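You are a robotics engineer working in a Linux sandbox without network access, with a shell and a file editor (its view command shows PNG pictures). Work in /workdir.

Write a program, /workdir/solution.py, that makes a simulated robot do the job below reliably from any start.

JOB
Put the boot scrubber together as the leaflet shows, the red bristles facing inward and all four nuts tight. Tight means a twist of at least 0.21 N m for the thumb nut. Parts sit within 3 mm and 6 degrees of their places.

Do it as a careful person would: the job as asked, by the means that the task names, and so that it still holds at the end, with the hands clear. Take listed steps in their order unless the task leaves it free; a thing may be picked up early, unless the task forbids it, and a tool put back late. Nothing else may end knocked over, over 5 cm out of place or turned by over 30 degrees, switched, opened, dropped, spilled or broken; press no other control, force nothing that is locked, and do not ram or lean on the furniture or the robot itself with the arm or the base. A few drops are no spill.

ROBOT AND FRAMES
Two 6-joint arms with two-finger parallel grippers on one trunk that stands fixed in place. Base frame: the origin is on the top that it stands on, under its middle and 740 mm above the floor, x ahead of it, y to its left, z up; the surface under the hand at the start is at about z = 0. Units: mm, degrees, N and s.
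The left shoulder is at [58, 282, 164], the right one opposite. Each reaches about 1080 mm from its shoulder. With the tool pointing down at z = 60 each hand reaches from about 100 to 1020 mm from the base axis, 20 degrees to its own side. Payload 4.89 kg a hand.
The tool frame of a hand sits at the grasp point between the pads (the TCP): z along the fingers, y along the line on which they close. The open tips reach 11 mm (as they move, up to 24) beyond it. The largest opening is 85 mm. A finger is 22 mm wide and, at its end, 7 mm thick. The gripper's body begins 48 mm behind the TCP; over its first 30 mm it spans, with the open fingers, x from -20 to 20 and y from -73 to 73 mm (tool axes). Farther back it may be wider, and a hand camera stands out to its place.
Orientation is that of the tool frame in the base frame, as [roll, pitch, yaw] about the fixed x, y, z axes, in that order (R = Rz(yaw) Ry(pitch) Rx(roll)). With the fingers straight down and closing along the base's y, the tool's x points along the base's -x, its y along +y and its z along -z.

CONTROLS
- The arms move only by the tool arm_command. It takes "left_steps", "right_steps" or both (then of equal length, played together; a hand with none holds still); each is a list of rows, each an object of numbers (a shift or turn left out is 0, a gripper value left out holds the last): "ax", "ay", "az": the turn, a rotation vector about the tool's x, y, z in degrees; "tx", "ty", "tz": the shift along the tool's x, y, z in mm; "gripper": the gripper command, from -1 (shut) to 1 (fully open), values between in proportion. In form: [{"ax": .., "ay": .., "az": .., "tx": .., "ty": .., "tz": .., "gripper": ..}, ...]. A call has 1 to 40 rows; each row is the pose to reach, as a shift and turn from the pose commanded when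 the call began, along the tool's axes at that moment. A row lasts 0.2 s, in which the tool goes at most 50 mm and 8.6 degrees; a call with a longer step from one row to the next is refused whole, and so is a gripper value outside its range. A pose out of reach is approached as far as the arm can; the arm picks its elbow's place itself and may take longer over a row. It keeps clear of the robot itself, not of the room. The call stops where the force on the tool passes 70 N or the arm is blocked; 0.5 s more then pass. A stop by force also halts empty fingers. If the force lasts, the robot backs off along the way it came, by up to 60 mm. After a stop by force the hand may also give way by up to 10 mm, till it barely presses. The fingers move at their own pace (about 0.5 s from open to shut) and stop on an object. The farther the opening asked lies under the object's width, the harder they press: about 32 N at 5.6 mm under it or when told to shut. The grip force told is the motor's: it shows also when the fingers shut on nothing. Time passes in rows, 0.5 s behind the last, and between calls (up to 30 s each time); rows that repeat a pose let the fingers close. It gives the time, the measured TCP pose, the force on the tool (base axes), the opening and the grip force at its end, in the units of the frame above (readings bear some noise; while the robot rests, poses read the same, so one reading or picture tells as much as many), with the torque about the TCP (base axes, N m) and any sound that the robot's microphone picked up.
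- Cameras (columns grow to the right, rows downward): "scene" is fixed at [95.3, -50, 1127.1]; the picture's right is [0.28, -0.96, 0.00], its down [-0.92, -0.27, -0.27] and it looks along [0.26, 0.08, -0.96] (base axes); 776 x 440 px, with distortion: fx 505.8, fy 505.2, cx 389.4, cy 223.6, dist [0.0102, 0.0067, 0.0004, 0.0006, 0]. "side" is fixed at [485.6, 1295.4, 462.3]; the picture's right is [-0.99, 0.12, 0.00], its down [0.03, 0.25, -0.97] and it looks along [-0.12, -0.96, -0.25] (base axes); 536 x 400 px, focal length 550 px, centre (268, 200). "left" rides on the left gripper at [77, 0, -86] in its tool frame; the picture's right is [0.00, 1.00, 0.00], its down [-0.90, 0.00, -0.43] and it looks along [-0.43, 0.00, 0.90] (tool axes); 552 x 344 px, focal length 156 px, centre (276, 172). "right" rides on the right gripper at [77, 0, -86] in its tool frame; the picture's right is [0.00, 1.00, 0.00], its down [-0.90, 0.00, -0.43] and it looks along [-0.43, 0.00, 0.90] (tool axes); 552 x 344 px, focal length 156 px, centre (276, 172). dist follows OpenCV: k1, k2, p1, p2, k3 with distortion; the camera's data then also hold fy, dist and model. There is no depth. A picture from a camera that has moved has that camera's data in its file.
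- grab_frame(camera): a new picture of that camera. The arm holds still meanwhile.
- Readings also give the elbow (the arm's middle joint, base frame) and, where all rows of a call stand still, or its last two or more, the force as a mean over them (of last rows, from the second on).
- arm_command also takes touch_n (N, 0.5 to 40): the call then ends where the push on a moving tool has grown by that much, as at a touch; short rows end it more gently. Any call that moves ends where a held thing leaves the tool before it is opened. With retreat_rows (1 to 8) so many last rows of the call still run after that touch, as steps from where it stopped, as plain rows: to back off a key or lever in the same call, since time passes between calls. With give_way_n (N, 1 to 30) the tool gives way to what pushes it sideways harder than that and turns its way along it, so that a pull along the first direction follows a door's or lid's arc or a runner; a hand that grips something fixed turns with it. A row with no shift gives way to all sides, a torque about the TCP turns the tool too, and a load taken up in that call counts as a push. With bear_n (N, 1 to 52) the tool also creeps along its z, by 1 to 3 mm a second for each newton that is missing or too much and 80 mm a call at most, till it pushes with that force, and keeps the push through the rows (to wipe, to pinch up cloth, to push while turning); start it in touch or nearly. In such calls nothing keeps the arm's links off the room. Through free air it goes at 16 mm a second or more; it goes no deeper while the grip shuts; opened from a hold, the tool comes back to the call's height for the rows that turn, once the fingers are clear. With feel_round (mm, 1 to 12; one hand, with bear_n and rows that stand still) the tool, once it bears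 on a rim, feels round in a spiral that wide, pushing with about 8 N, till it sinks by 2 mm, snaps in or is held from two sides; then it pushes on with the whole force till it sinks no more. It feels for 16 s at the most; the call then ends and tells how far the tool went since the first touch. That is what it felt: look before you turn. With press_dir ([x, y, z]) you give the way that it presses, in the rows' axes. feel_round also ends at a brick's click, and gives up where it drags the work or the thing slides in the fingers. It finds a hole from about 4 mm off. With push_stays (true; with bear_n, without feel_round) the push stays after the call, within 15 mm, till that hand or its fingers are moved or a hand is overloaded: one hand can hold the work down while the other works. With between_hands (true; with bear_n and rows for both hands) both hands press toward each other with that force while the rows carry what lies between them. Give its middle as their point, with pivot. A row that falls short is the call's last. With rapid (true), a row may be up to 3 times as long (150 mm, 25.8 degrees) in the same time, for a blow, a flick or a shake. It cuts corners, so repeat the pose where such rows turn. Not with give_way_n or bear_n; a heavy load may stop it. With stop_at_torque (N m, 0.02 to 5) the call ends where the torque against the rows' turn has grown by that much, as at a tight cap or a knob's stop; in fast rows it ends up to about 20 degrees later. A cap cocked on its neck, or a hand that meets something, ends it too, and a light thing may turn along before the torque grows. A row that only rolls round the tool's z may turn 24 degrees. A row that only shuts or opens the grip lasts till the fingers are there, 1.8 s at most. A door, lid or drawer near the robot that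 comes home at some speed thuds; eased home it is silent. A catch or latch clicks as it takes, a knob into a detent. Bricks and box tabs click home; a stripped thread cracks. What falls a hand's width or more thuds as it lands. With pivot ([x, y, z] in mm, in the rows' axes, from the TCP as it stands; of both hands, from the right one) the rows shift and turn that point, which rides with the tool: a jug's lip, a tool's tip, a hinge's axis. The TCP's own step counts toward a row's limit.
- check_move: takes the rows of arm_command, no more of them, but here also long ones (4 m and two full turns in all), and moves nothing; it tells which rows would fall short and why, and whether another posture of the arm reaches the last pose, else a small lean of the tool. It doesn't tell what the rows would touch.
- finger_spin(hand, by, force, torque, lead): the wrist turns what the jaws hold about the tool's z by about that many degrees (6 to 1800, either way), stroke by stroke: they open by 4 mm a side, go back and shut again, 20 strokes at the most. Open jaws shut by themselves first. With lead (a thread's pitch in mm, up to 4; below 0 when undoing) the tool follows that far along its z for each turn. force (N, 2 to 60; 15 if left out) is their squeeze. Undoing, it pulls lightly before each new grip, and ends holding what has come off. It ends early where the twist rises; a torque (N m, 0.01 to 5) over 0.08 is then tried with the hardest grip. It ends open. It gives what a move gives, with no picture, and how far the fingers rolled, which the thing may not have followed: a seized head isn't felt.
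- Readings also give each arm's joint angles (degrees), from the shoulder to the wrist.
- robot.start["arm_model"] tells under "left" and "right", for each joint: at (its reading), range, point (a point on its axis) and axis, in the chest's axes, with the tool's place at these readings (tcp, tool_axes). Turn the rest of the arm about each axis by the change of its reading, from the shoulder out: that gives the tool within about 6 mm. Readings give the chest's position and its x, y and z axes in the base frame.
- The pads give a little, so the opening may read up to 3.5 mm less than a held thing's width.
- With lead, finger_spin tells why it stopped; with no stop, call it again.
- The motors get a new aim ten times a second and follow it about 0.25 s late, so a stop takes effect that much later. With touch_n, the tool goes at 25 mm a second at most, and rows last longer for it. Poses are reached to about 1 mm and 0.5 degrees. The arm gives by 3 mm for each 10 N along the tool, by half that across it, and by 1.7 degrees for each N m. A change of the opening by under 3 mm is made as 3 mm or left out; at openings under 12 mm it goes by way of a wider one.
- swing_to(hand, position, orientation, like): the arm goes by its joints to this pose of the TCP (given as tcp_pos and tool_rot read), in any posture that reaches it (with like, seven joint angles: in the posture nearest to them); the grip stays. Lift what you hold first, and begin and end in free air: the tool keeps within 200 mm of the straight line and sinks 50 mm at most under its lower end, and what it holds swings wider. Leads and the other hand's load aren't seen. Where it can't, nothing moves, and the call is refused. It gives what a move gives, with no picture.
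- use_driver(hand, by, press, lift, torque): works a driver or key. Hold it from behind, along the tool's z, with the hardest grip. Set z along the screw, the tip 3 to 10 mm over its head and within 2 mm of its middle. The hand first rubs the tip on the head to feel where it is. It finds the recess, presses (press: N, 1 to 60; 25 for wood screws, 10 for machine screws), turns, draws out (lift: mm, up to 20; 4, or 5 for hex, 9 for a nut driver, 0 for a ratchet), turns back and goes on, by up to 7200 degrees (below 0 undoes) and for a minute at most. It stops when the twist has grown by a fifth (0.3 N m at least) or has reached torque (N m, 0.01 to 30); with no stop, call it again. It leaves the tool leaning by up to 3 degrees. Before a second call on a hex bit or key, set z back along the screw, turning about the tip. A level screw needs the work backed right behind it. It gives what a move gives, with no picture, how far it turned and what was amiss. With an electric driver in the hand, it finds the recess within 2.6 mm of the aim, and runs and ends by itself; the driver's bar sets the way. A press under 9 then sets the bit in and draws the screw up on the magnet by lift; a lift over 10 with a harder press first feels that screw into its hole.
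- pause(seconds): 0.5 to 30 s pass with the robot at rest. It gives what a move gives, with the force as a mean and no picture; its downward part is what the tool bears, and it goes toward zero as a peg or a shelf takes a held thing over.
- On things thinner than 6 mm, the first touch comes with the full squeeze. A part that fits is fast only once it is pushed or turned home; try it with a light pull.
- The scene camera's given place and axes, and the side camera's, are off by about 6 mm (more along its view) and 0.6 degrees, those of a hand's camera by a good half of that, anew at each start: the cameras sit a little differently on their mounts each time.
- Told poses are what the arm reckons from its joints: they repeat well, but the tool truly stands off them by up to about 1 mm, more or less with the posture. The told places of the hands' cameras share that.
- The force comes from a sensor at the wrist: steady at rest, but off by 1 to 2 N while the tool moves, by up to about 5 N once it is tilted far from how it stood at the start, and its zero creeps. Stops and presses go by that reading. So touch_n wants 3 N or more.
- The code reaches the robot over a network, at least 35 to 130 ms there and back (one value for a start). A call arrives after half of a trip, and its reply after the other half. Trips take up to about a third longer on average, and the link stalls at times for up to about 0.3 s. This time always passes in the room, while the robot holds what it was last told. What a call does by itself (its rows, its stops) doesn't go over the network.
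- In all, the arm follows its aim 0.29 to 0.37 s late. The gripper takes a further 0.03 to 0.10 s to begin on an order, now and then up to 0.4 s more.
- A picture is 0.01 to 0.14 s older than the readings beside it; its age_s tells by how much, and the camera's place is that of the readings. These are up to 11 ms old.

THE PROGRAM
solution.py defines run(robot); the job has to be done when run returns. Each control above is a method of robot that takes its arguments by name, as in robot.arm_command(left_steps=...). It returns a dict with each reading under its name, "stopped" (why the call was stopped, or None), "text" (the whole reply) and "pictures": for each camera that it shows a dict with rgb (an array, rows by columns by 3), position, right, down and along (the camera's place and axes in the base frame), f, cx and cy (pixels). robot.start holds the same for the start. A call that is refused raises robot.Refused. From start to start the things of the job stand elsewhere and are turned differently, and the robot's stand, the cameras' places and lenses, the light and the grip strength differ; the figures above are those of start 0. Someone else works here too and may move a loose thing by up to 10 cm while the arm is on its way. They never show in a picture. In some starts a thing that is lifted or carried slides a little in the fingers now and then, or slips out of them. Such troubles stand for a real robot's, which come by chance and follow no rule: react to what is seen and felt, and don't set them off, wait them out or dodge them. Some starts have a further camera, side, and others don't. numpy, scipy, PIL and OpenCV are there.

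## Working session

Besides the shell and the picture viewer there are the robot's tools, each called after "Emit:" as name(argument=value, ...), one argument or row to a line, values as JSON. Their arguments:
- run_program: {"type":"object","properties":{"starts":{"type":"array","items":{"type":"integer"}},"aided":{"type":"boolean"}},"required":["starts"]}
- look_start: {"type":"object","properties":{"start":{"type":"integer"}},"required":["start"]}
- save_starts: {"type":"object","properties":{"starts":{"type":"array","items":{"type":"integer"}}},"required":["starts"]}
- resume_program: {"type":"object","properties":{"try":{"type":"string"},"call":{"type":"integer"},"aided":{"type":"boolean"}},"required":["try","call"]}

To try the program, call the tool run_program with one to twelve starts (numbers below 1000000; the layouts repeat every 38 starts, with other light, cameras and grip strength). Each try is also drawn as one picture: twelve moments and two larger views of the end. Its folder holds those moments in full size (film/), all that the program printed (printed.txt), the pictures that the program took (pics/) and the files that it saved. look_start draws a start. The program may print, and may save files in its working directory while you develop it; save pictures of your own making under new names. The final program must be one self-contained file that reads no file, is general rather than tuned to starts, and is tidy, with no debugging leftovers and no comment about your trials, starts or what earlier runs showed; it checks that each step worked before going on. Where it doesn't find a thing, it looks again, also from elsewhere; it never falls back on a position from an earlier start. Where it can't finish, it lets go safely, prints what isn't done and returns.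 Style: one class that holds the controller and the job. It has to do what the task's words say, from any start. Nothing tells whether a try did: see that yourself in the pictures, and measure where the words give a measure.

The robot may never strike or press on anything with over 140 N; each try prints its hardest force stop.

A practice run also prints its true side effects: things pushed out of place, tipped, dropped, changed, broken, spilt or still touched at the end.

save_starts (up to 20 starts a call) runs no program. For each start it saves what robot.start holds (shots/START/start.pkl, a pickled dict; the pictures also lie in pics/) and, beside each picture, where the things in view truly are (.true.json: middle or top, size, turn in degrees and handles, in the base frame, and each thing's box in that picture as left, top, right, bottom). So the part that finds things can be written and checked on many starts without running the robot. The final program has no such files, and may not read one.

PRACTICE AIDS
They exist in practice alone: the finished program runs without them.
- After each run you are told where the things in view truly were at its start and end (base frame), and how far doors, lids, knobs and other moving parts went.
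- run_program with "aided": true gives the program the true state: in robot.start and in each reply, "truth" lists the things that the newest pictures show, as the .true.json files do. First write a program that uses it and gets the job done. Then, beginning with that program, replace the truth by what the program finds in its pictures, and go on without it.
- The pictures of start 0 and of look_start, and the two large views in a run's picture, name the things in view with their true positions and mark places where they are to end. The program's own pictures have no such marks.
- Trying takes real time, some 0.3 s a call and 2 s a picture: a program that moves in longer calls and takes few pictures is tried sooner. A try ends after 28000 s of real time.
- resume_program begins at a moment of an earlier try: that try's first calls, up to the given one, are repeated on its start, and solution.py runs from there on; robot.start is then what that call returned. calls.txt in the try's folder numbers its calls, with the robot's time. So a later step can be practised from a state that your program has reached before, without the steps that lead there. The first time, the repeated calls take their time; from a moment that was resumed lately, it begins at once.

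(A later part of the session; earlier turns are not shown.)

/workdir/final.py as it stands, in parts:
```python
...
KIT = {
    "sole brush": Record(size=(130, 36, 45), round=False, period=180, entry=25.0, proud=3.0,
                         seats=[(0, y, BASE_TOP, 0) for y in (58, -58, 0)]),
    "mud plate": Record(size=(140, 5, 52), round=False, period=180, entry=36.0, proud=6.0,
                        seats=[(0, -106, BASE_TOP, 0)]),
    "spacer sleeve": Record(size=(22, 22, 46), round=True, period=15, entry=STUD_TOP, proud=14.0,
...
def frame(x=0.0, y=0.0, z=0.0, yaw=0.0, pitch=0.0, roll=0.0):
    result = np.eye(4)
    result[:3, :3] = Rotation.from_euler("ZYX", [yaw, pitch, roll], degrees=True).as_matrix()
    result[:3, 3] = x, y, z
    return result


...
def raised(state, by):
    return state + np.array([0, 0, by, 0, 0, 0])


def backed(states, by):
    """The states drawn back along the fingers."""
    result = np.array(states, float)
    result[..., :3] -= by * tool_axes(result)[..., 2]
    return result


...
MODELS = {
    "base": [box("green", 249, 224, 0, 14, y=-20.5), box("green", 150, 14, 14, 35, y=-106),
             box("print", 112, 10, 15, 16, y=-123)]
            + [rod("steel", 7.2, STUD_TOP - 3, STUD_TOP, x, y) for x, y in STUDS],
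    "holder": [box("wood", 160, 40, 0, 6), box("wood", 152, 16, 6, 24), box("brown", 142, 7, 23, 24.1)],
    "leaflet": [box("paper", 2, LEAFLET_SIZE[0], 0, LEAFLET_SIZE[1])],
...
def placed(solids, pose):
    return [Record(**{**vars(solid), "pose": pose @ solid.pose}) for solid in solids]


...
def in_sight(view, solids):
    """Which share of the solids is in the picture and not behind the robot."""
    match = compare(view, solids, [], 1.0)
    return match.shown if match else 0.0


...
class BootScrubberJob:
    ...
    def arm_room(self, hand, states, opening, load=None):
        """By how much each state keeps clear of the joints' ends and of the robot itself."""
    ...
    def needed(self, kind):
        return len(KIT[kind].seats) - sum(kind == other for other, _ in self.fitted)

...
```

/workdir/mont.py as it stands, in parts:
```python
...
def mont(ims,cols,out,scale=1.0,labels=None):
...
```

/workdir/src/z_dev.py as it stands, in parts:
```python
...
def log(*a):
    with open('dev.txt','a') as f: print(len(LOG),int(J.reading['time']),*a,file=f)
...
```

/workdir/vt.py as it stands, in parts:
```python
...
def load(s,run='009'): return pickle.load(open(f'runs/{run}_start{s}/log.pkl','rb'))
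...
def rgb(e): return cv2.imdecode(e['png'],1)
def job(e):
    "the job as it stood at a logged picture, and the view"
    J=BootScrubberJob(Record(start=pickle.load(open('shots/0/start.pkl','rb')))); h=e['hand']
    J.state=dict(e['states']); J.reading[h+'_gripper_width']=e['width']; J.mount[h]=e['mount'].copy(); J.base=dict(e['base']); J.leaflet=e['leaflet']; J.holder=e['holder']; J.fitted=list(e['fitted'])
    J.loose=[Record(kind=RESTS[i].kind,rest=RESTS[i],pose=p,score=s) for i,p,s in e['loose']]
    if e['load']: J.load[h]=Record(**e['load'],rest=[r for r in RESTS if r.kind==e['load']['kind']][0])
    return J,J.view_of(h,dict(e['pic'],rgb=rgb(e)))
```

Emit:
run_program(
  starts=[99,100,101,102,103,104,105,106,107,108,109,110],
  aided=true,
)

```text
start 99: the program ran to its end; ended at 1619 s after 657 calls; force stops 0; side effects: none; picture: runs/020_start99/film.png
truly, at the start (base frame, mm): boot scrubber base middle [367.0, 85.0, 57.0], turned -100.0 degrees; sole brush middle [238.0, 504.0, 23.0], turned -101.0 degrees; sole brush middle [586.0, 396.0, 23.0], turned -109.0 degrees; sole brush middle [234.0, 344.0, 23.0], turned -122.0 degrees; mud plate middle [487.0, 347.0, 32.0], turned -86.0 degrees; side brush middle [429.0, -113.0, 18.0], turned 97.0 degrees; side brush middle [430.0, -193.0, 18.0], turned -90.0 degrees; spacer sleeve middle [494.0, 557.0, 23.0], turned -97.0 degrees; spacer sleeve middle [377.0, 459.0, 23.0], turned -55.0 degrees; spacer sleeve middle [367.0, 403.0, 23.0], turned -124.0 degrees; spacer sleeve middle [397.0, 577.0, 23.0], turned -121.0 degrees; thumb nut middle [578.0, -284.0, 10.0], turned -15.0 degrees; thumb nut middle [358.0, -321.0, 10.0], turned 53.0 degrees; thumb nut middle [179.0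, -265.0, 10.0], turned 52.0 degrees; thumb nut middle [458.0, -292.0, 10.0], turned -71.0 degrees; leaflet middle [646.0, 12.0, 133.0], turned -92.0 degrees
truly, at the end (base frame, mm): boot scrubber base middle [366.0, 85.0, 57.0], turned -100.0 degrees; sole brush middle [329.0, 91.0, 39.0], turned -100.0 degrees; sole brush middle [444.0, 70.0, 39.0], turned -100.0 degrees; sole brush middle [387.0, 81.0, 39.0], turned -100.0 degrees; mud plate middle [282.0, 100.0, 42.0], turned -100.0 degrees; side brush middle [371.0, -5.0, 80.0], turned 80.0 degrees; side brush middle [402.0, 168.0, 80.0], turned -100.0 degrees; spacer sleeve middle [462.0, 169.0, 39.0], turned -91.0 degrees; spacer sleeve middle [426.0, -27.0, 39.0], turned -50.0 degrees; spacer sleeve middle [311.0, -7.0, 39.0], turned -121.0 degrees; spacer sleeve middle [347.0, 189.0, 39.0], turned -123.0 degrees; thumb nut middle [461.0, 169.0, 107.0], turned -32.0 degrees; thumb nut middle [311.0, -7.0, 107.0], turned 30.0 degrees; thumb nut middle [347.0, 190.0, 107.0], turned 104.0 degrees; thumb nut middle [426.0, -28.0, 107.0], turned -84.0 degrees

start 100: the program ran to its end; ended at 1400 s after 617 calls; force stops 0; side effects: none; picture: runs/020_start100/film.png
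truly, at the start (base frame, mm): boot scrubber base middle [363.0, -73.0, 57.0], turned -90.0 degrees; sole brush middle [176.0, 237.0, 23.0], turned 21.0 degrees; sole brush middle [326.0, 213.0, 23.0], turned 68.0 degrees; sole brush middle [378.0, 369.0, 23.0], turned -152.0 degrees; mud plate middle [413.0, 165.0, 32.0], turned -91.0 degrees; side brush middle [318.0, -347.0, 18.0], turned 176.0 degrees; side brush middle [437.0, -490.0, 18.0], turned 95.0 degrees; spacer sleeve middle [174.0, 133.0, 23.0], turned -6.0 degrees; spacer sleeve middle [558.0, 204.0, 23.0], turned 78.0 degrees; spacer sleeve middle [194.0, 351.0, 23.0], turned 139.0 degrees; spacer sleeve middle [482.0, 161.0, 23.0], turned -25.0 degrees; thumb nut middle [161.0, -46.0, 10.0], turned 124.0 degrees; thumb nut middle [192.0, -352.0, 10.0], turned -18.0 degrees; thumb nut middle [69.0, -241.0, 10.0], turned 113.0 degrees; thumb nut middle [308.0, -520.0, 10.0], turned -83.0 degrees; leaflet middle [592.0, -138.0, 133.0], turned -89.0 degrees
truly, at the end (base frame, mm): boot scrubber base middle [362.0, -73.0, 57.0], turned -90.0 degrees; sole brush middle [383.0, -73.0, 39.0], turned 90.0 degrees; sole brush middle [441.0, -72.0, 39.0], turned 90.0 degrees; sole brush middle [325.0, -73.0, 39.0], turned -90.0 degrees; mud plate middle [277.0, -73.0, 42.0], turned -90.0 degrees; side brush middle [384.0, -160.0, 80.0], turned 90.0 degrees; side brush middle [383.0, 15.0, 80.0], turned -90.0 degrees; spacer sleeve middle [441.0, 28.0, 39.0], turned -7.0 degrees; spacer sleeve middle [442.0, -173.0, 39.0], turned 81.0 degrees; spacer sleeve middle [324.0, 27.0, 39.0], turned 83.0 degrees; spacer sleeve middle [326.0, -173.0, 39.0], turned -23.0 degrees; thumb nut middle [325.0, -173.0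, 107.0], turned 77.0 degrees; thumb nut middle [325.0, 27.0, 107.0], turned -46.0 degrees; thumb nut middle [441.0, 27.0, 107.0], turned 92.0 degrees; thumb nut middle [441.0, -173.0, 107.0], turned -86.0 degrees

start 101: the program ran to its end; ended at 1380 s after 595 calls; force stops 0; side effects: none; picture: runs/020_start101/film.png
truly, at the start (base frame, mm): boot scrubber base middle [370.0, 7.0, 57.0], turned -89.0 degrees; sole brush middle [157.0, 283.0, 23.0], turned 47.0 degrees; sole brush middle [623.0, 416.0, 23.0], turned 100.0 degrees; sole brush middle [304.0, 284.0, 23.0], turned -123.0 degrees; mud plate middle [446.0, 255.0, 32.0], turned -91.0 degrees; side brush middle [364.0, -206.0, 18.0], turned -84.0 degrees; side brush middle [339.0, -467.0, 18.0], turned 167.0 degrees; spacer sleeve middle [589.0, 194.0, 23.0], turned 92.0 degrees; spacer sleeve middle [359.0, 188.0, 23.0], turned -178.0 degrees; spacer sleeve middle [385.0, 345.0, 23.0], turned -107.0 degrees; spacer sleeve middle [134.0, 64.0, 23.0], turned -147.0 degrees; thumb nut middle [204.0, -73.0, 10.0], turned 9.0 degrees; thumb nut middle [133.0, -215.0, 10.0], turned 45.0 degrees; thumb nut middle [443.0, -431.0, 10.0], turned -56.0 degrees; thumb nut middle [252.0, -293.0, 10.0], turned -8.0 degrees; leaflet middle [642.0, -135.0, 133.0], turned -89.0 degrees
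truly, at the end (base frame, mm): boot scrubber base middle [369.0, 7.0, 57.0], turned -89.0 degrees; sole brush middle [389.0, 7.0, 39.0], turned 91.0 degrees; sole brush middle [331.0, 6.0, 39.0], turned 91.0 degrees; sole brush middle [448.0, 8.0, 39.0], turned -89.0 degrees; mud plate middle [283.0, 5.0, 42.0], turned -89.0 degrees; side brush middle [388.0, 95.0, 80.0], turned -89.0 degrees; side brush middle [391.0, -81.0, 80.0], turned 91.0 degrees; spacer sleeve middle [329.0, 106.0, 39.0], turned 92.0 degrees; spacer sleeve middle [450.0, -93.0, 39.0], turned 172.0 degrees; spacer sleeve middle [333.0, -94.0, 39.0], turned -104.0 degrees; spacer sleeve middle [446.0, 108.0, 39.0], turned -142.0 degrees; thumb nut middle [449.0, -92.0, 107.0], turned -18.0 degrees; thumb nut middle [445.0, 108.0, 107.0], turned 26.0 degrees; thumb nut middle [333.0, -94.0, 107.0], turned -84.0 degrees; thumb nut middle [329.0, 106.0, 107.0], turned -29.0 degrees

start 102: the program ran to its end; ended at 1426 s after 607 calls; force stops 0; side effects: none; picture: runs/020_start102/film.png
truly, at the start (base frame, mm): boot scrubber base middle [291.0, -95.0, 57.0], turned -90.0 degrees; sole brush middle [134.0, 129.0, 23.0], turned -165.0 degrees; sole brush middle [253.0, 211.0, 23.0], turned -91.0 degrees; sole brush middle [326.0, 188.0, 23.0], turned -85.0 degrees; mud plate middle [397.0, 219.0, 32.0], turned -91.0 degrees; side brush middle [274.0, -284.0, 18.0], turned 83.0 degrees; side brush middle [428.0, -456.0, 18.0], turned -26.0 degrees; spacer sleeve middle [482.0, 133.0, 23.0], turned -128.0 degrees; spacer sleeve middle [325.0, 296.0, 23.0], turned 134.0 degrees; spacer sleeve middle [459.0, 384.0, 23.0], turned -143.0 degrees; spacer sleeve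 middle [495.0, 218.0, 23.0], turned 33.0 degrees; thumb nut middle [107.0, -197.0, 10.0], turned 110.0 degrees; thumb nut middle [251.0, -580.0, 10.0], turned -58.0 degrees; thumb nut middle [301.0, -441.0, 10.0], turned 170.0 degrees; thumb nut middle [203.0, -417.0, 10.0], turned -167.0 degrees; leaflet middle [534.0, -130.0, 133.0], turned -91.0 degrees
truly, at the end (base frame, mm): boot scrubber base middle [290.0, -95.0, 57.0], turned -90.0 degrees; sole brush middle [369.0, -96.0, 39.0], turned -90.0 degrees; sole brush middle [311.0, -95.0, 39.0], turned -91.0 degrees; sole brush middle [253.0, -95.0, 39.0], turned -90.0 degrees; mud plate middle [204.0, -95.0, 42.0], turned -90.0 degrees; side brush middle [310.0, -7.0, 80.0], turned -90.0 degrees; side brush middle [311.0, -183.0, 80.0], turned 90.0 degrees; spacer sleeve middle [253.0, 4.0, 39.0], turned -128.0 degrees; spacer sleeve middle [368.0, -195.0, 39.0], turned 133.0 degrees; spacer sleeve middle [253.0, -196.0, 39.0], turned -144.0 degrees; spacer sleeve middle [369.0, 4.0, 39.0], turned 31.0 degrees; thumb nut middle [368.0, -195.0, 107.0], turned 100.0 degrees; thumb nut middle [252.0, -195.0, 107.0], turned -86.0 degrees; thumb nut middle [369.0, 5.0, 107.0], turned 147.0 degrees; thumb nut middle [253.0, 5.0, 107.0], turned 167.0 degrees

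start 103: the program ran to its end; ended at 1424 s after 656 calls; force stops 0; side effects: none; picture: runs/020_start103/film.png
truly, at the start (base frame, mm): boot scrubber base middle [336.0, -25.0, 57.0], turned -75.0 degrees; sole brush middle [127.0, 274.0, 23.0], turned 149.0 degrees; sole brush middle [535.0, 314.0, 23.0], turned -143.0 degrees; sole brush middle [299.0, 384.0, 23.0], turned 57.0 degrees; mud plate middle [434.0, 247.0, 32.0], turned -90.0 degrees; side brush middle [438.0, -283.0, 18.0], turned -179.0 degrees; side brush middle [281.0, -330.0, 18.0], turned 64.0 degrees; spacer sleeve middle [210.0, 393.0, 23.0], turned 112.0 degrees; spacer sleeve middle [383.0, 384.0, 23.0], turned -110.0 degrees; spacer sleeve middle [214.0, 175.0, 23.0], turned 154.0 degrees; spacer sleeve middle [237.0, 242.0, 23.0], turned 133.0 degrees; thumb nut middle [86.0, -41.0, 10.0], turned -23.0 degrees; thumb nut middle [374.0, -482.0, 10.0], turned 98.0 degrees; thumb nut middle [119.0, -173.0, 10.0], turned 145.0 degrees; thumb nut middle [444.0, -424.0, 10.0], turned 3.0 degrees; slotted holder middle [434.0, 247.0, 12.0], turned -90.0 degrees
truly, at the end (base frame, mm): boot scrubber base middle [335.0, -26.0, 57.0], turned -75.0 degrees; sole brush middle [300.0, -35.0, 39.0], turned 105.0 degrees; sole brush middle [412.0, -5.0, 39.0], turned -75.0 degrees; sole brush middle [356.0, -20.0, 39.0], turned 105.0 degrees; mud plate middle [253.0, -49.0, 42.0], turned -75.0 degrees; side brush middle [379.0, -105.0, 80.0], turned 105.0 degrees; side brush middle [332.0, 65.0, 80.0], turned -75.0 degrees; spacer sleeve middle [273.0, 61.0, 39.0], turned 116.0 degrees; spacer sleeve middle [385.0, 92.0, 39.0], turned -108.0 degrees; spacer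 sleeve middle [326.0, -132.0, 39.0], turned 155.0 degrees; spacer sleeve middle [438.0, -102.0, 39.0], turned 129.0 degrees; thumb nut middle [385.0, 92.0, 107.0], turned -48.0 degrees; thumb nut middle [326.0, -132.0, 107.0], turned 71.0 degrees; thumb nut middle [273.0, 61.0, 107.0], turned 127.0 degrees; thumb nut middle [438.0, -101.0, 107.0], turned -15.0 degrees

start 104: the program ran to its end; ended at 1449 s after 625 calls; force stops 0; side effects: none; picture: runs/020_start104/film.png
truly, at the start (base frame, mm): boot scrubber base middle [377.0, 0.0, 57.0], turned -90.0 degrees; sole brush middle [117.0, 277.0, 23.0], turned -147.0 degrees; sole brush middle [464.0, 484.0, 23.0], turned 154.0 degrees; sole brush middle [379.0, 224.0, 23.0], turned -79.0 degrees; mud plate middle [547.0, 240.0, 32.0], turned -95.0 degrees; side brush middle [328.0, -192.0, 18.0], turned -71.0 degrees; side brush middle [406.0, -304.0, 18.0], turned -88.0 degrees; spacer sleeve middle [476.0, 372.0, 23.0], turned 90.0 degrees; spacer sleeve middle [216.0, 281.0, 23.0], turned -80.0 degrees; spacer sleeve middle [269.0, 272.0, 23.0], turned -121.0 degrees; spacer sleeve middle [648.0, 305.0, 23.0], turned 80.0 degrees; thumb nut middle [393.0, -398.0, 10.0], turned 60.0 degrees; thumb nut middle [240.0, -290.0, 10.0], turned -56.0 degrees; thumb nut middle [522.0, -405.0, 10.0], turned 3.0 degrees; thumb nut middle [169.0, -136.0, 10.0], turned -35.0 degrees; slotted holder middle [547.0, 240.0, 12.0], turned -95.0 degrees
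truly, at the end (base frame, mm): boot scrubber base middle [377.0, 0.0, 57.0], turned -90.0 degrees; sole brush middle [397.0, -1.0, 39.0], turned -90.0 degrees; sole brush middle [339.0, 0.0, 39.0], turned 90.0 degrees; sole brush middle [455.0, 0.0, 39.0], turned -90.0 degrees; mud plate middle [291.0, 0.0, 42.0], turned -90.0 degrees; side brush middle [397.0, 87.0, 80.0], turned -90.0 degrees; side brush middle [397.0, -88.0, 80.0], turned 90.0 degrees; spacer sleeve middle [456.0, 99.0, 39.0], turned 81.0 degrees; spacer sleeve middle [339.0, 100.0, 39.0], turned -98.0 degrees; spacer sleeve middle [339.0, -101.0, 39.0], turned -167.0 degrees; spacer sleeve middle [455.0, -101.0, 39.0], turned 82.0 degrees; thumb nut middle [455.0, -101.0, 107.0], turned 45.0 degrees; thumb nut middle [339.0, 100.0, 107.0], turned -86.0 degrees; thumb nut middle [339.0, -100.0, 107.0], turned -9.0 degrees; thumb nut middle [455.0, 99.0, 107.0], turned -58.0 degrees

start 105: the program ran to its end; ended at 1423 s after 623 calls; force stops 0; side effects: none; picture: runs/020_start105/film.png
truly, at the start (base frame, mm): boot scrubber base middle [387.0, 3.0, 57.0], turned -91.0 degrees; sole brush middle [201.0, 212.0, 23.0], turned -95.0 degrees; sole brush middle [319.0, 272.0, 23.0], turned 78.0 degrees; sole brush middle [423.0, 260.0, 23.0], turned -94.0 degrees; mud plate middle [492.0, 241.0, 32.0], turned -91.0 degrees; side brush middle [446.0, -278.0, 18.0], turned 125.0 degrees; side brush middle [167.0, -198.0, 18.0], turned -139.0 degrees; spacer sleeve middle [614.0, 368.0, 23.0], turned -95.0 degrees; spacer sleeve middle [461.0, 376.0, 23.0], turned -76.0 degrees; spacer sleeve middle [629.0, 417.0, 23.0], turned 126.0 degrees; spacer sleeve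 middle [596.0, 186.0, 23.0], turned 180.0 degrees; thumb nut middle [219.0, -52.0, 10.0], turned 176.0 degrees; thumb nut middle [223.0, -390.0, 10.0], turned -161.0 degrees; thumb nut middle [268.0, -329.0, 10.0], turned -18.0 degrees; thumb nut middle [431.0, -450.0, 10.0], turned 133.0 degrees; leaflet middle [645.0, -81.0, 133.0], turned -89.0 degrees
truly, at the end (base frame, mm): boot scrubber base middle [386.0, 2.0, 57.0], turned -91.0 degrees; sole brush middle [407.0, 2.0, 39.0], turned -91.0 degrees; sole brush middle [464.0, 1.0, 39.0], turned 89.0 degrees; sole brush middle [349.0, 4.0, 39.0], turned -92.0 degrees; mud plate middle [301.0, 4.0, 42.0], turned -91.0 degrees; side brush middle [405.0, -86.0, 80.0], turned 89.0 degrees; side brush middle [409.0, 90.0, 80.0], turned -91.0 degrees; spacer sleeve middle [468.0, 101.0, 39.0], turned -98.0 degrees; spacer sleeve middle [346.0, -96.0, 39.0], turned -70.0 degrees; spacer sleeve middle [462.0, -99.0, 39.0], turned 122.0 degrees; spacer sleeve middle [351.0, 104.0, 39.0], turned 178.0 degrees; thumb nut middle [347.0, -97.0, 107.0], turned 150.0 degrees; thumb nut middle [351.0, 103.0, 107.0], turned 177.0 degrees; thumb nut middle [467.0, 101.0, 107.0], turned -40.0 degrees; thumb nut middle [462.0, -99.0, 107.0], turned 106.0 degrees

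start 106: the program ran to its end; ended at 1612 s after 706 calls; force stops 0; side effects: none; picture: runs/020_start106/film.png
truly, at the start (base frame, mm): boot scrubber base middle [396.0, -6.0, 57.0], turned -84.0 degrees; sole brush middle [218.0, 164.0, 23.0], turned 77.0 degrees; sole brush middle [380.0, 224.0, 23.0], turned 91.0 degrees; sole brush middle [174.0, 298.0, 23.0], turned 31.0 degrees; mud plate middle [530.0, 251.0, 32.0], turned -91.0 degrees; side brush middle [383.0, -229.0, 18.0], turned -117.0 degrees; side brush middle [171.0, -206.0, 18.0], turned 84.0 degrees; spacer sleeve middle [326.0, 342.0, 23.0], turned 99.0 degrees; spacer sleeve middle [466.0, 345.0, 23.0], turned -50.0 degrees; spacer sleeve middle [418.0, 342.0, 23.0], turned 60.0 degrees; spacer sleeve middle [368.0, 395.0, 23.0], turned 117.0 degrees; thumb nut middle [408.0, -336.0, 10.0], turned 157.0 degrees; thumb nut middle [284.0, -381.0, 10.0], turned 60.0 degrees; thumb nut middle [182.0, -19.0, 10.0], turned 105.0 degrees; thumb nut middle [316.0, -479.0, 10.0], turned 34.0 degrees; leaflet middle [652.0, -91.0, 133.0], turned -91.0 degrees
truly, at the end (base frame, mm): boot scrubber base middle [395.0, -7.0, 57.0], turned -84.0 degrees; sole brush middle [357.0, -10.0, 39.0], turned 96.0 degrees; sole brush middle [472.0, 2.0, 39.0], turned 96.0 degrees; sole brush middle [415.0, -4.0, 39.0], turned -84.0 degrees; mud plate middle [310.0, -16.0, 42.0], turned -84.0 degrees; side brush middle [424.0, -92.0, 80.0], turned 96.0 degrees; side brush middle [407.0, 83.0, 80.0], turned -84.0 degrees; spacer sleeve middle [463.0, 101.0, 39.0], turned 103.0 degrees; spacer sleeve middle [347.0, 89.0, 39.0], turned -92.0 degrees; spacer sleeve middle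 [368.0, -110.0, 39.0], turned 65.0 degrees; spacer sleeve middle [484.0, -98.0, 39.0], turned 125.0 degrees; thumb nut middle [483.0, -98.0, 107.0], turned 141.0 degrees; thumb nut middle [347.0, 89.0, 107.0], turned 54.0 degrees; thumb nut middle [368.0, -110.0, 107.0], turned 130.0 degrees; thumb nut middle [462.0, 101.0, 107.0], turned 126.0 degrees

start 107: the program ran to its end; ended at 1482 s after 715 calls; force stops 0; side effects: none; picture: runs/020_start107/film.png
truly, at the start (base frame, mm): boot scrubber base middle [379.0, 2.0, 57.0], turned -96.0 degrees; sole brush middle [179.0, 334.0, 23.0], turned 113.0 degrees; sole brush middle [319.0, 279.0, 23.0], turned -69.0 degrees; sole brush middle [428.0, 253.0, 23.0], turned 93.0 degrees; mud plate middle [490.0, 235.0, 32.0], turned -90.0 degrees; side brush middle [395.0, -220.0, 18.0], turned -80.0 degrees; side brush middle [465.0, -429.0, 18.0], turned -81.0 degrees; spacer sleeve middle [294.0, 434.0, 23.0], turned -140.0 degrees; spacer sleeve middle [634.0, 259.0, 23.0], turned 166.0 degrees; spacer sleeve middle [554.0, 407.0, 23.0], turned 51.0 degrees; spacer sleeve middle [610.0, 214.0, 23.0], turned 37.0 degrees; thumb nut middle [302.0, -319.0, 10.0], turned 51.0 degrees; thumb nut middle [170.0, -277.0, 10.0], turned -35.0 degrees; thumb nut middle [466.0, -299.0, 10.0], turned 175.0 degrees; thumb nut middle [258.0, -209.0, 10.0], turned 30.0 degrees; slotted holder middle [490.0, 235.0, 12.0], turned -90.0 degrees
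truly, at the end (base frame, mm): boot scrubber base middle [378.0, 2.0, 57.0], turned -96.0 degrees; sole brush middle [399.0, 0.0, 39.0], turned 84.0 degrees; sole brush middle [456.0, -7.0, 39.0], turned -97.0 degrees; sole brush middle [341.0, 6.0, 39.0], turned 84.0 degrees; mud plate middle [293.0, 11.0, 42.0], turned -96.0 degrees; side brush middle [409.0, 87.0, 80.0], turned -96.0 degrees; side brush middle [389.0, -88.0, 80.0], turned 84.0 degrees; spacer sleeve middle [352.0, 105.0, 39.0], turned -134.0 degrees; spacer sleeve middle [329.0, -94.0, 39.0], turned 166.0 degrees; spacer sleeve middle [446.0, -107.0, 39.0], turned 41.0 degrees; spacer sleeve middle [468.0, 93.0, 39.0], turned 47.0 degrees; thumb nut middle [467.0, 93.0, 107.0], turned 140.0 degrees; thumb nut middle [352.0, 105.0, 107.0], turned -61.0 degrees; thumb nut middle [330.0, -94.0, 107.0], turned 142.0 degrees; thumb nut middle [446.0, -106.0, 107.0], turned 10.0 degrees

start 108: the program ran to its end; ended at 1408 s after 634 calls; force stops 0; side effects: none; picture: runs/020_start108/film.png
truly, at the start (base frame, mm): boot scrubber base middle [290.0, 41.0, 57.0], turned -14.0 degrees; sole brush middle [374.0, 511.0, 23.0], turned 41.0 degrees; sole brush middle [277.0, 269.0, 23.0], turned -82.0 degrees; sole brush middle [359.0, 324.0, 23.0], turned 99.0 degrees; mud plate middle [441.0, 289.0, 32.0], turned -81.0 degrees; side brush middle [333.0, -155.0, 18.0], turned -85.0 degrees; side brush middle [351.0, -296.0, 18.0], turned -164.0 degrees; spacer sleeve middle [251.0, 446.0, 23.0], turned -83.0 degrees; spacer sleeve middle [166.0, 237.0, 23.0], turned -174.0 degrees; spacer sleeve middle [90.0, 196.0, 23.0], turned 123.0 degrees; spacer sleeve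 middle [507.0, 250.0, 23.0], turned -163.0 degrees; thumb nut middle [330.0, -419.0, 10.0], turned 175.0 degrees; thumb nut middle [216.0, -231.0, 10.0], turned 135.0 degrees; thumb nut middle [240.0, -306.0, 10.0], turned -29.0 degrees; thumb nut middle [463.0, -353.0, 10.0], turned 106.0 degrees; leaflet middle [590.0, -17.0, 133.0], turned -89.0 degrees
truly, at the end (base frame, mm): boot scrubber base middle [289.0, 41.0, 57.0], turned -14.0 degrees; sole brush middle [307.0, 117.0, 39.0], turned -14.0 degrees; sole brush middle [280.0, 5.0, 39.0], turned -13.0 degrees; sole brush middle [294.0, 61.0, 39.0], turned 167.0 degrees; mud plate middle [269.0, -42.0, 42.0], turned -13.0 degrees; side brush middle [209.0, 82.0, 80.0], turned -14.0 degrees; side brush middle [380.0, 41.0, 80.0], turned 166.0 degrees; spacer sleeve middle [184.0, 28.0, 39.0], turned -79.0 degrees; spacer sleeve middle [211.0, 142.0, 39.0], turned -172.0 degrees; spacer sleeve middle [406.0, 94.0, 39.0], turned 125.0 degrees; spacer sleeve middle [378.0, -19.0, 39.0], turned -171.0 degrees; thumb nut middle [405.0, 94.0, 107.0], turned 153.0 degrees; thumb nut middle [211.0, 141.0, 107.0], turned 125.0 degrees; thumb nut middle [183.0, 29.0, 107.0], turned -50.0 degrees; thumb nut middle [378.0, -19.0, 107.0], turned 83.0 degrees

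start 109: the program ran to its end; ended at 1168 s after 547 calls; force stops 0; side effects: scrub nut3 is still touched; picture: runs/020_start109/film.png
truly, at the start (base frame, mm): boot scrubber base middle [384.0, -128.0, 57.0], turned -79.0 degrees; sole brush middle [362.0, 364.0, 23.0], turned 96.0 degrees; sole brush middle [634.0, 125.0, 23.0], turned -91.0 degrees; sole brush middle [316.0, 167.0, 23.0], turned 179.0 degrees; mud plate middle [490.0, 118.0, 32.0], turned -88.0 degrees; side brush middle [434.0, -372.0, 18.0], turned -98.0 degrees; side brush middle [444.0, -467.0, 18.0], turned -93.0 degrees; spacer sleeve middle [117.0, 228.0, 23.0], turned 74.0 degrees; spacer sleeve middle [184.0, 244.0, 23.0], turned 150.0 degrees; spacer sleeve middle [114.0, 74.0, 23.0], turned 175.0 degrees; spacer sleeve middle [306.0, 70.0, 23.0], turned -65.0 degrees; thumb nut middle [177.0, -217.0, 10.0], turned 123.0 degrees; thumb nut middle [287.0, -551.0, 10.0], turned -49.0 degrees; thumb nut middle [272.0, -431.0, 10.0], turned -176.0 degrees; thumb nut middle [148.0, -333.0, 10.0], turned -157.0 degrees; leaflet middle [637.0, -197.0, 133.0], turned -89.0 degrees
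truly, at the end (base frame, mm): boot scrubber base middle [383.0, -128.0, 57.0], turned -79.0 degrees; sole brush middle [461.0, -114.0, 39.0], turned 101.0 degrees; sole brush middle [347.0, -135.0, 39.0], turned -79.0 degrees; sole brush middle [403.0, -124.0, 39.0], turned 101.0 degrees; mud plate middle [299.0, -145.0, 42.0], turned -79.0 degrees; side brush middle [386.0, -38.0, 80.0], turned -79.0 degrees; side brush middle [419.0, -211.0, 80.0], turned 101.0 degrees; spacer sleeve middle [442.0, -15.0, 39.0], turned 64.0 degrees; spacer sleeve middle [328.0, -37.0, 39.0], turned 153.0 degrees; spacer sleeve middle [480.0, -212.0, 39.0], turned 169.0 degrees; spacer sleeve middle [366.0, -234.0, 39.0], turned -68.0 degrees; thumb nut middle [479.0, -212.0, 107.0], turned 97.0 degrees; thumb nut middle [365.0, -234.0, 107.0], turned -79.0 degrees; thumb nut middle [442.0, -15.0, 107.0], turned 162.0 degrees; thumb nut middle [148.0, -333.0, 10.0], turned -157.0 degrees

start 110: the program ran to its end; ended at 1423 s after 635 calls; force stops 0; side effects: none; picture: runs/020_start110/film.png
truly, at the start (base frame, mm): boot scrubber base middle [360.0, 199.0, 57.0], turned -86.0 degrees; sole brush middle [147.0, 649.0, 23.0], turned 27.0 degrees; sole brush middle [429.0, 575.0, 23.0], turned -7.0 degrees; sole brush middle [382.0, 426.0, 23.0], turned -92.0 degrees; mud plate middle [498.0, 444.0, 32.0], turned -90.0 degrees; side brush middle [430.0, 14.0, 18.0], turned -90.0 degrees; side brush middle [206.0, -135.0, 18.0], turned 15.0 degrees; spacer sleeve middle [171.0, 498.0, 23.0], turned 159.0 degrees; spacer sleeve middle [207.0, 387.0, 23.0], turned 144.0 degrees; spacer sleeve middle [296.0, 415.0, 23.0], turned 115.0 degrees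; spacer sleeve middle [566.0, 512.0, 23.0], turned 5.0 degrees; thumb nut middle [286.0, -134.0, 10.0], turned -3.0 degrees; thumb nut middle [350.0, -82.0, 10.0], turned -95.0 degrees; thumb nut middle [302.0, -197.0, 10.0], turned -179.0 degrees; thumb nut middle [471.0, -111.0, 10.0], turned -72.0 degrees; leaflet middle [639.0, 128.0, 133.0], turned -94.0 degrees
truly, at the end (base frame, mm): boot scrubber base middle [359.0, 198.0, 57.0], turned -86.0 degrees; sole brush middle [380.0, 200.0, 39.0], turned 94.0 degrees; sole brush middle [438.0, 203.0, 39.0], turned -86.0 degrees; sole brush middle [322.0, 196.0, 39.0], turned -86.0 degrees; mud plate middle [274.0, 193.0, 42.0], turned -86.0 degrees; side brush middle [387.0, 112.0, 80.0], turned 94.0 degrees; side brush middle [375.0, 288.0, 80.0], turned -86.0 degrees; spacer sleeve middle [316.0, 296.0, 39.0], turned 160.0 degrees; spacer sleeve middle [431.0, 304.0, 39.0], turned 132.0 degrees; spacer sleeve middle [444.0, 103.0, 39.0], turned 116.0 degrees; spacer sleeve middle [329.0, 96.0, 39.0], turned 10.0 degrees; thumb nut middle [431.0, 303.0, 107.0], turned -13.0 degrees; thumb nut middle [328.0, 96.0, 107.0], turned -115.0 degrees; thumb nut middle [444.0, 104.0, 107.0], turned 166.0 degrees; thumb nut middle [315.0, 296.0, 107.0], turned -91.0 degrees
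```

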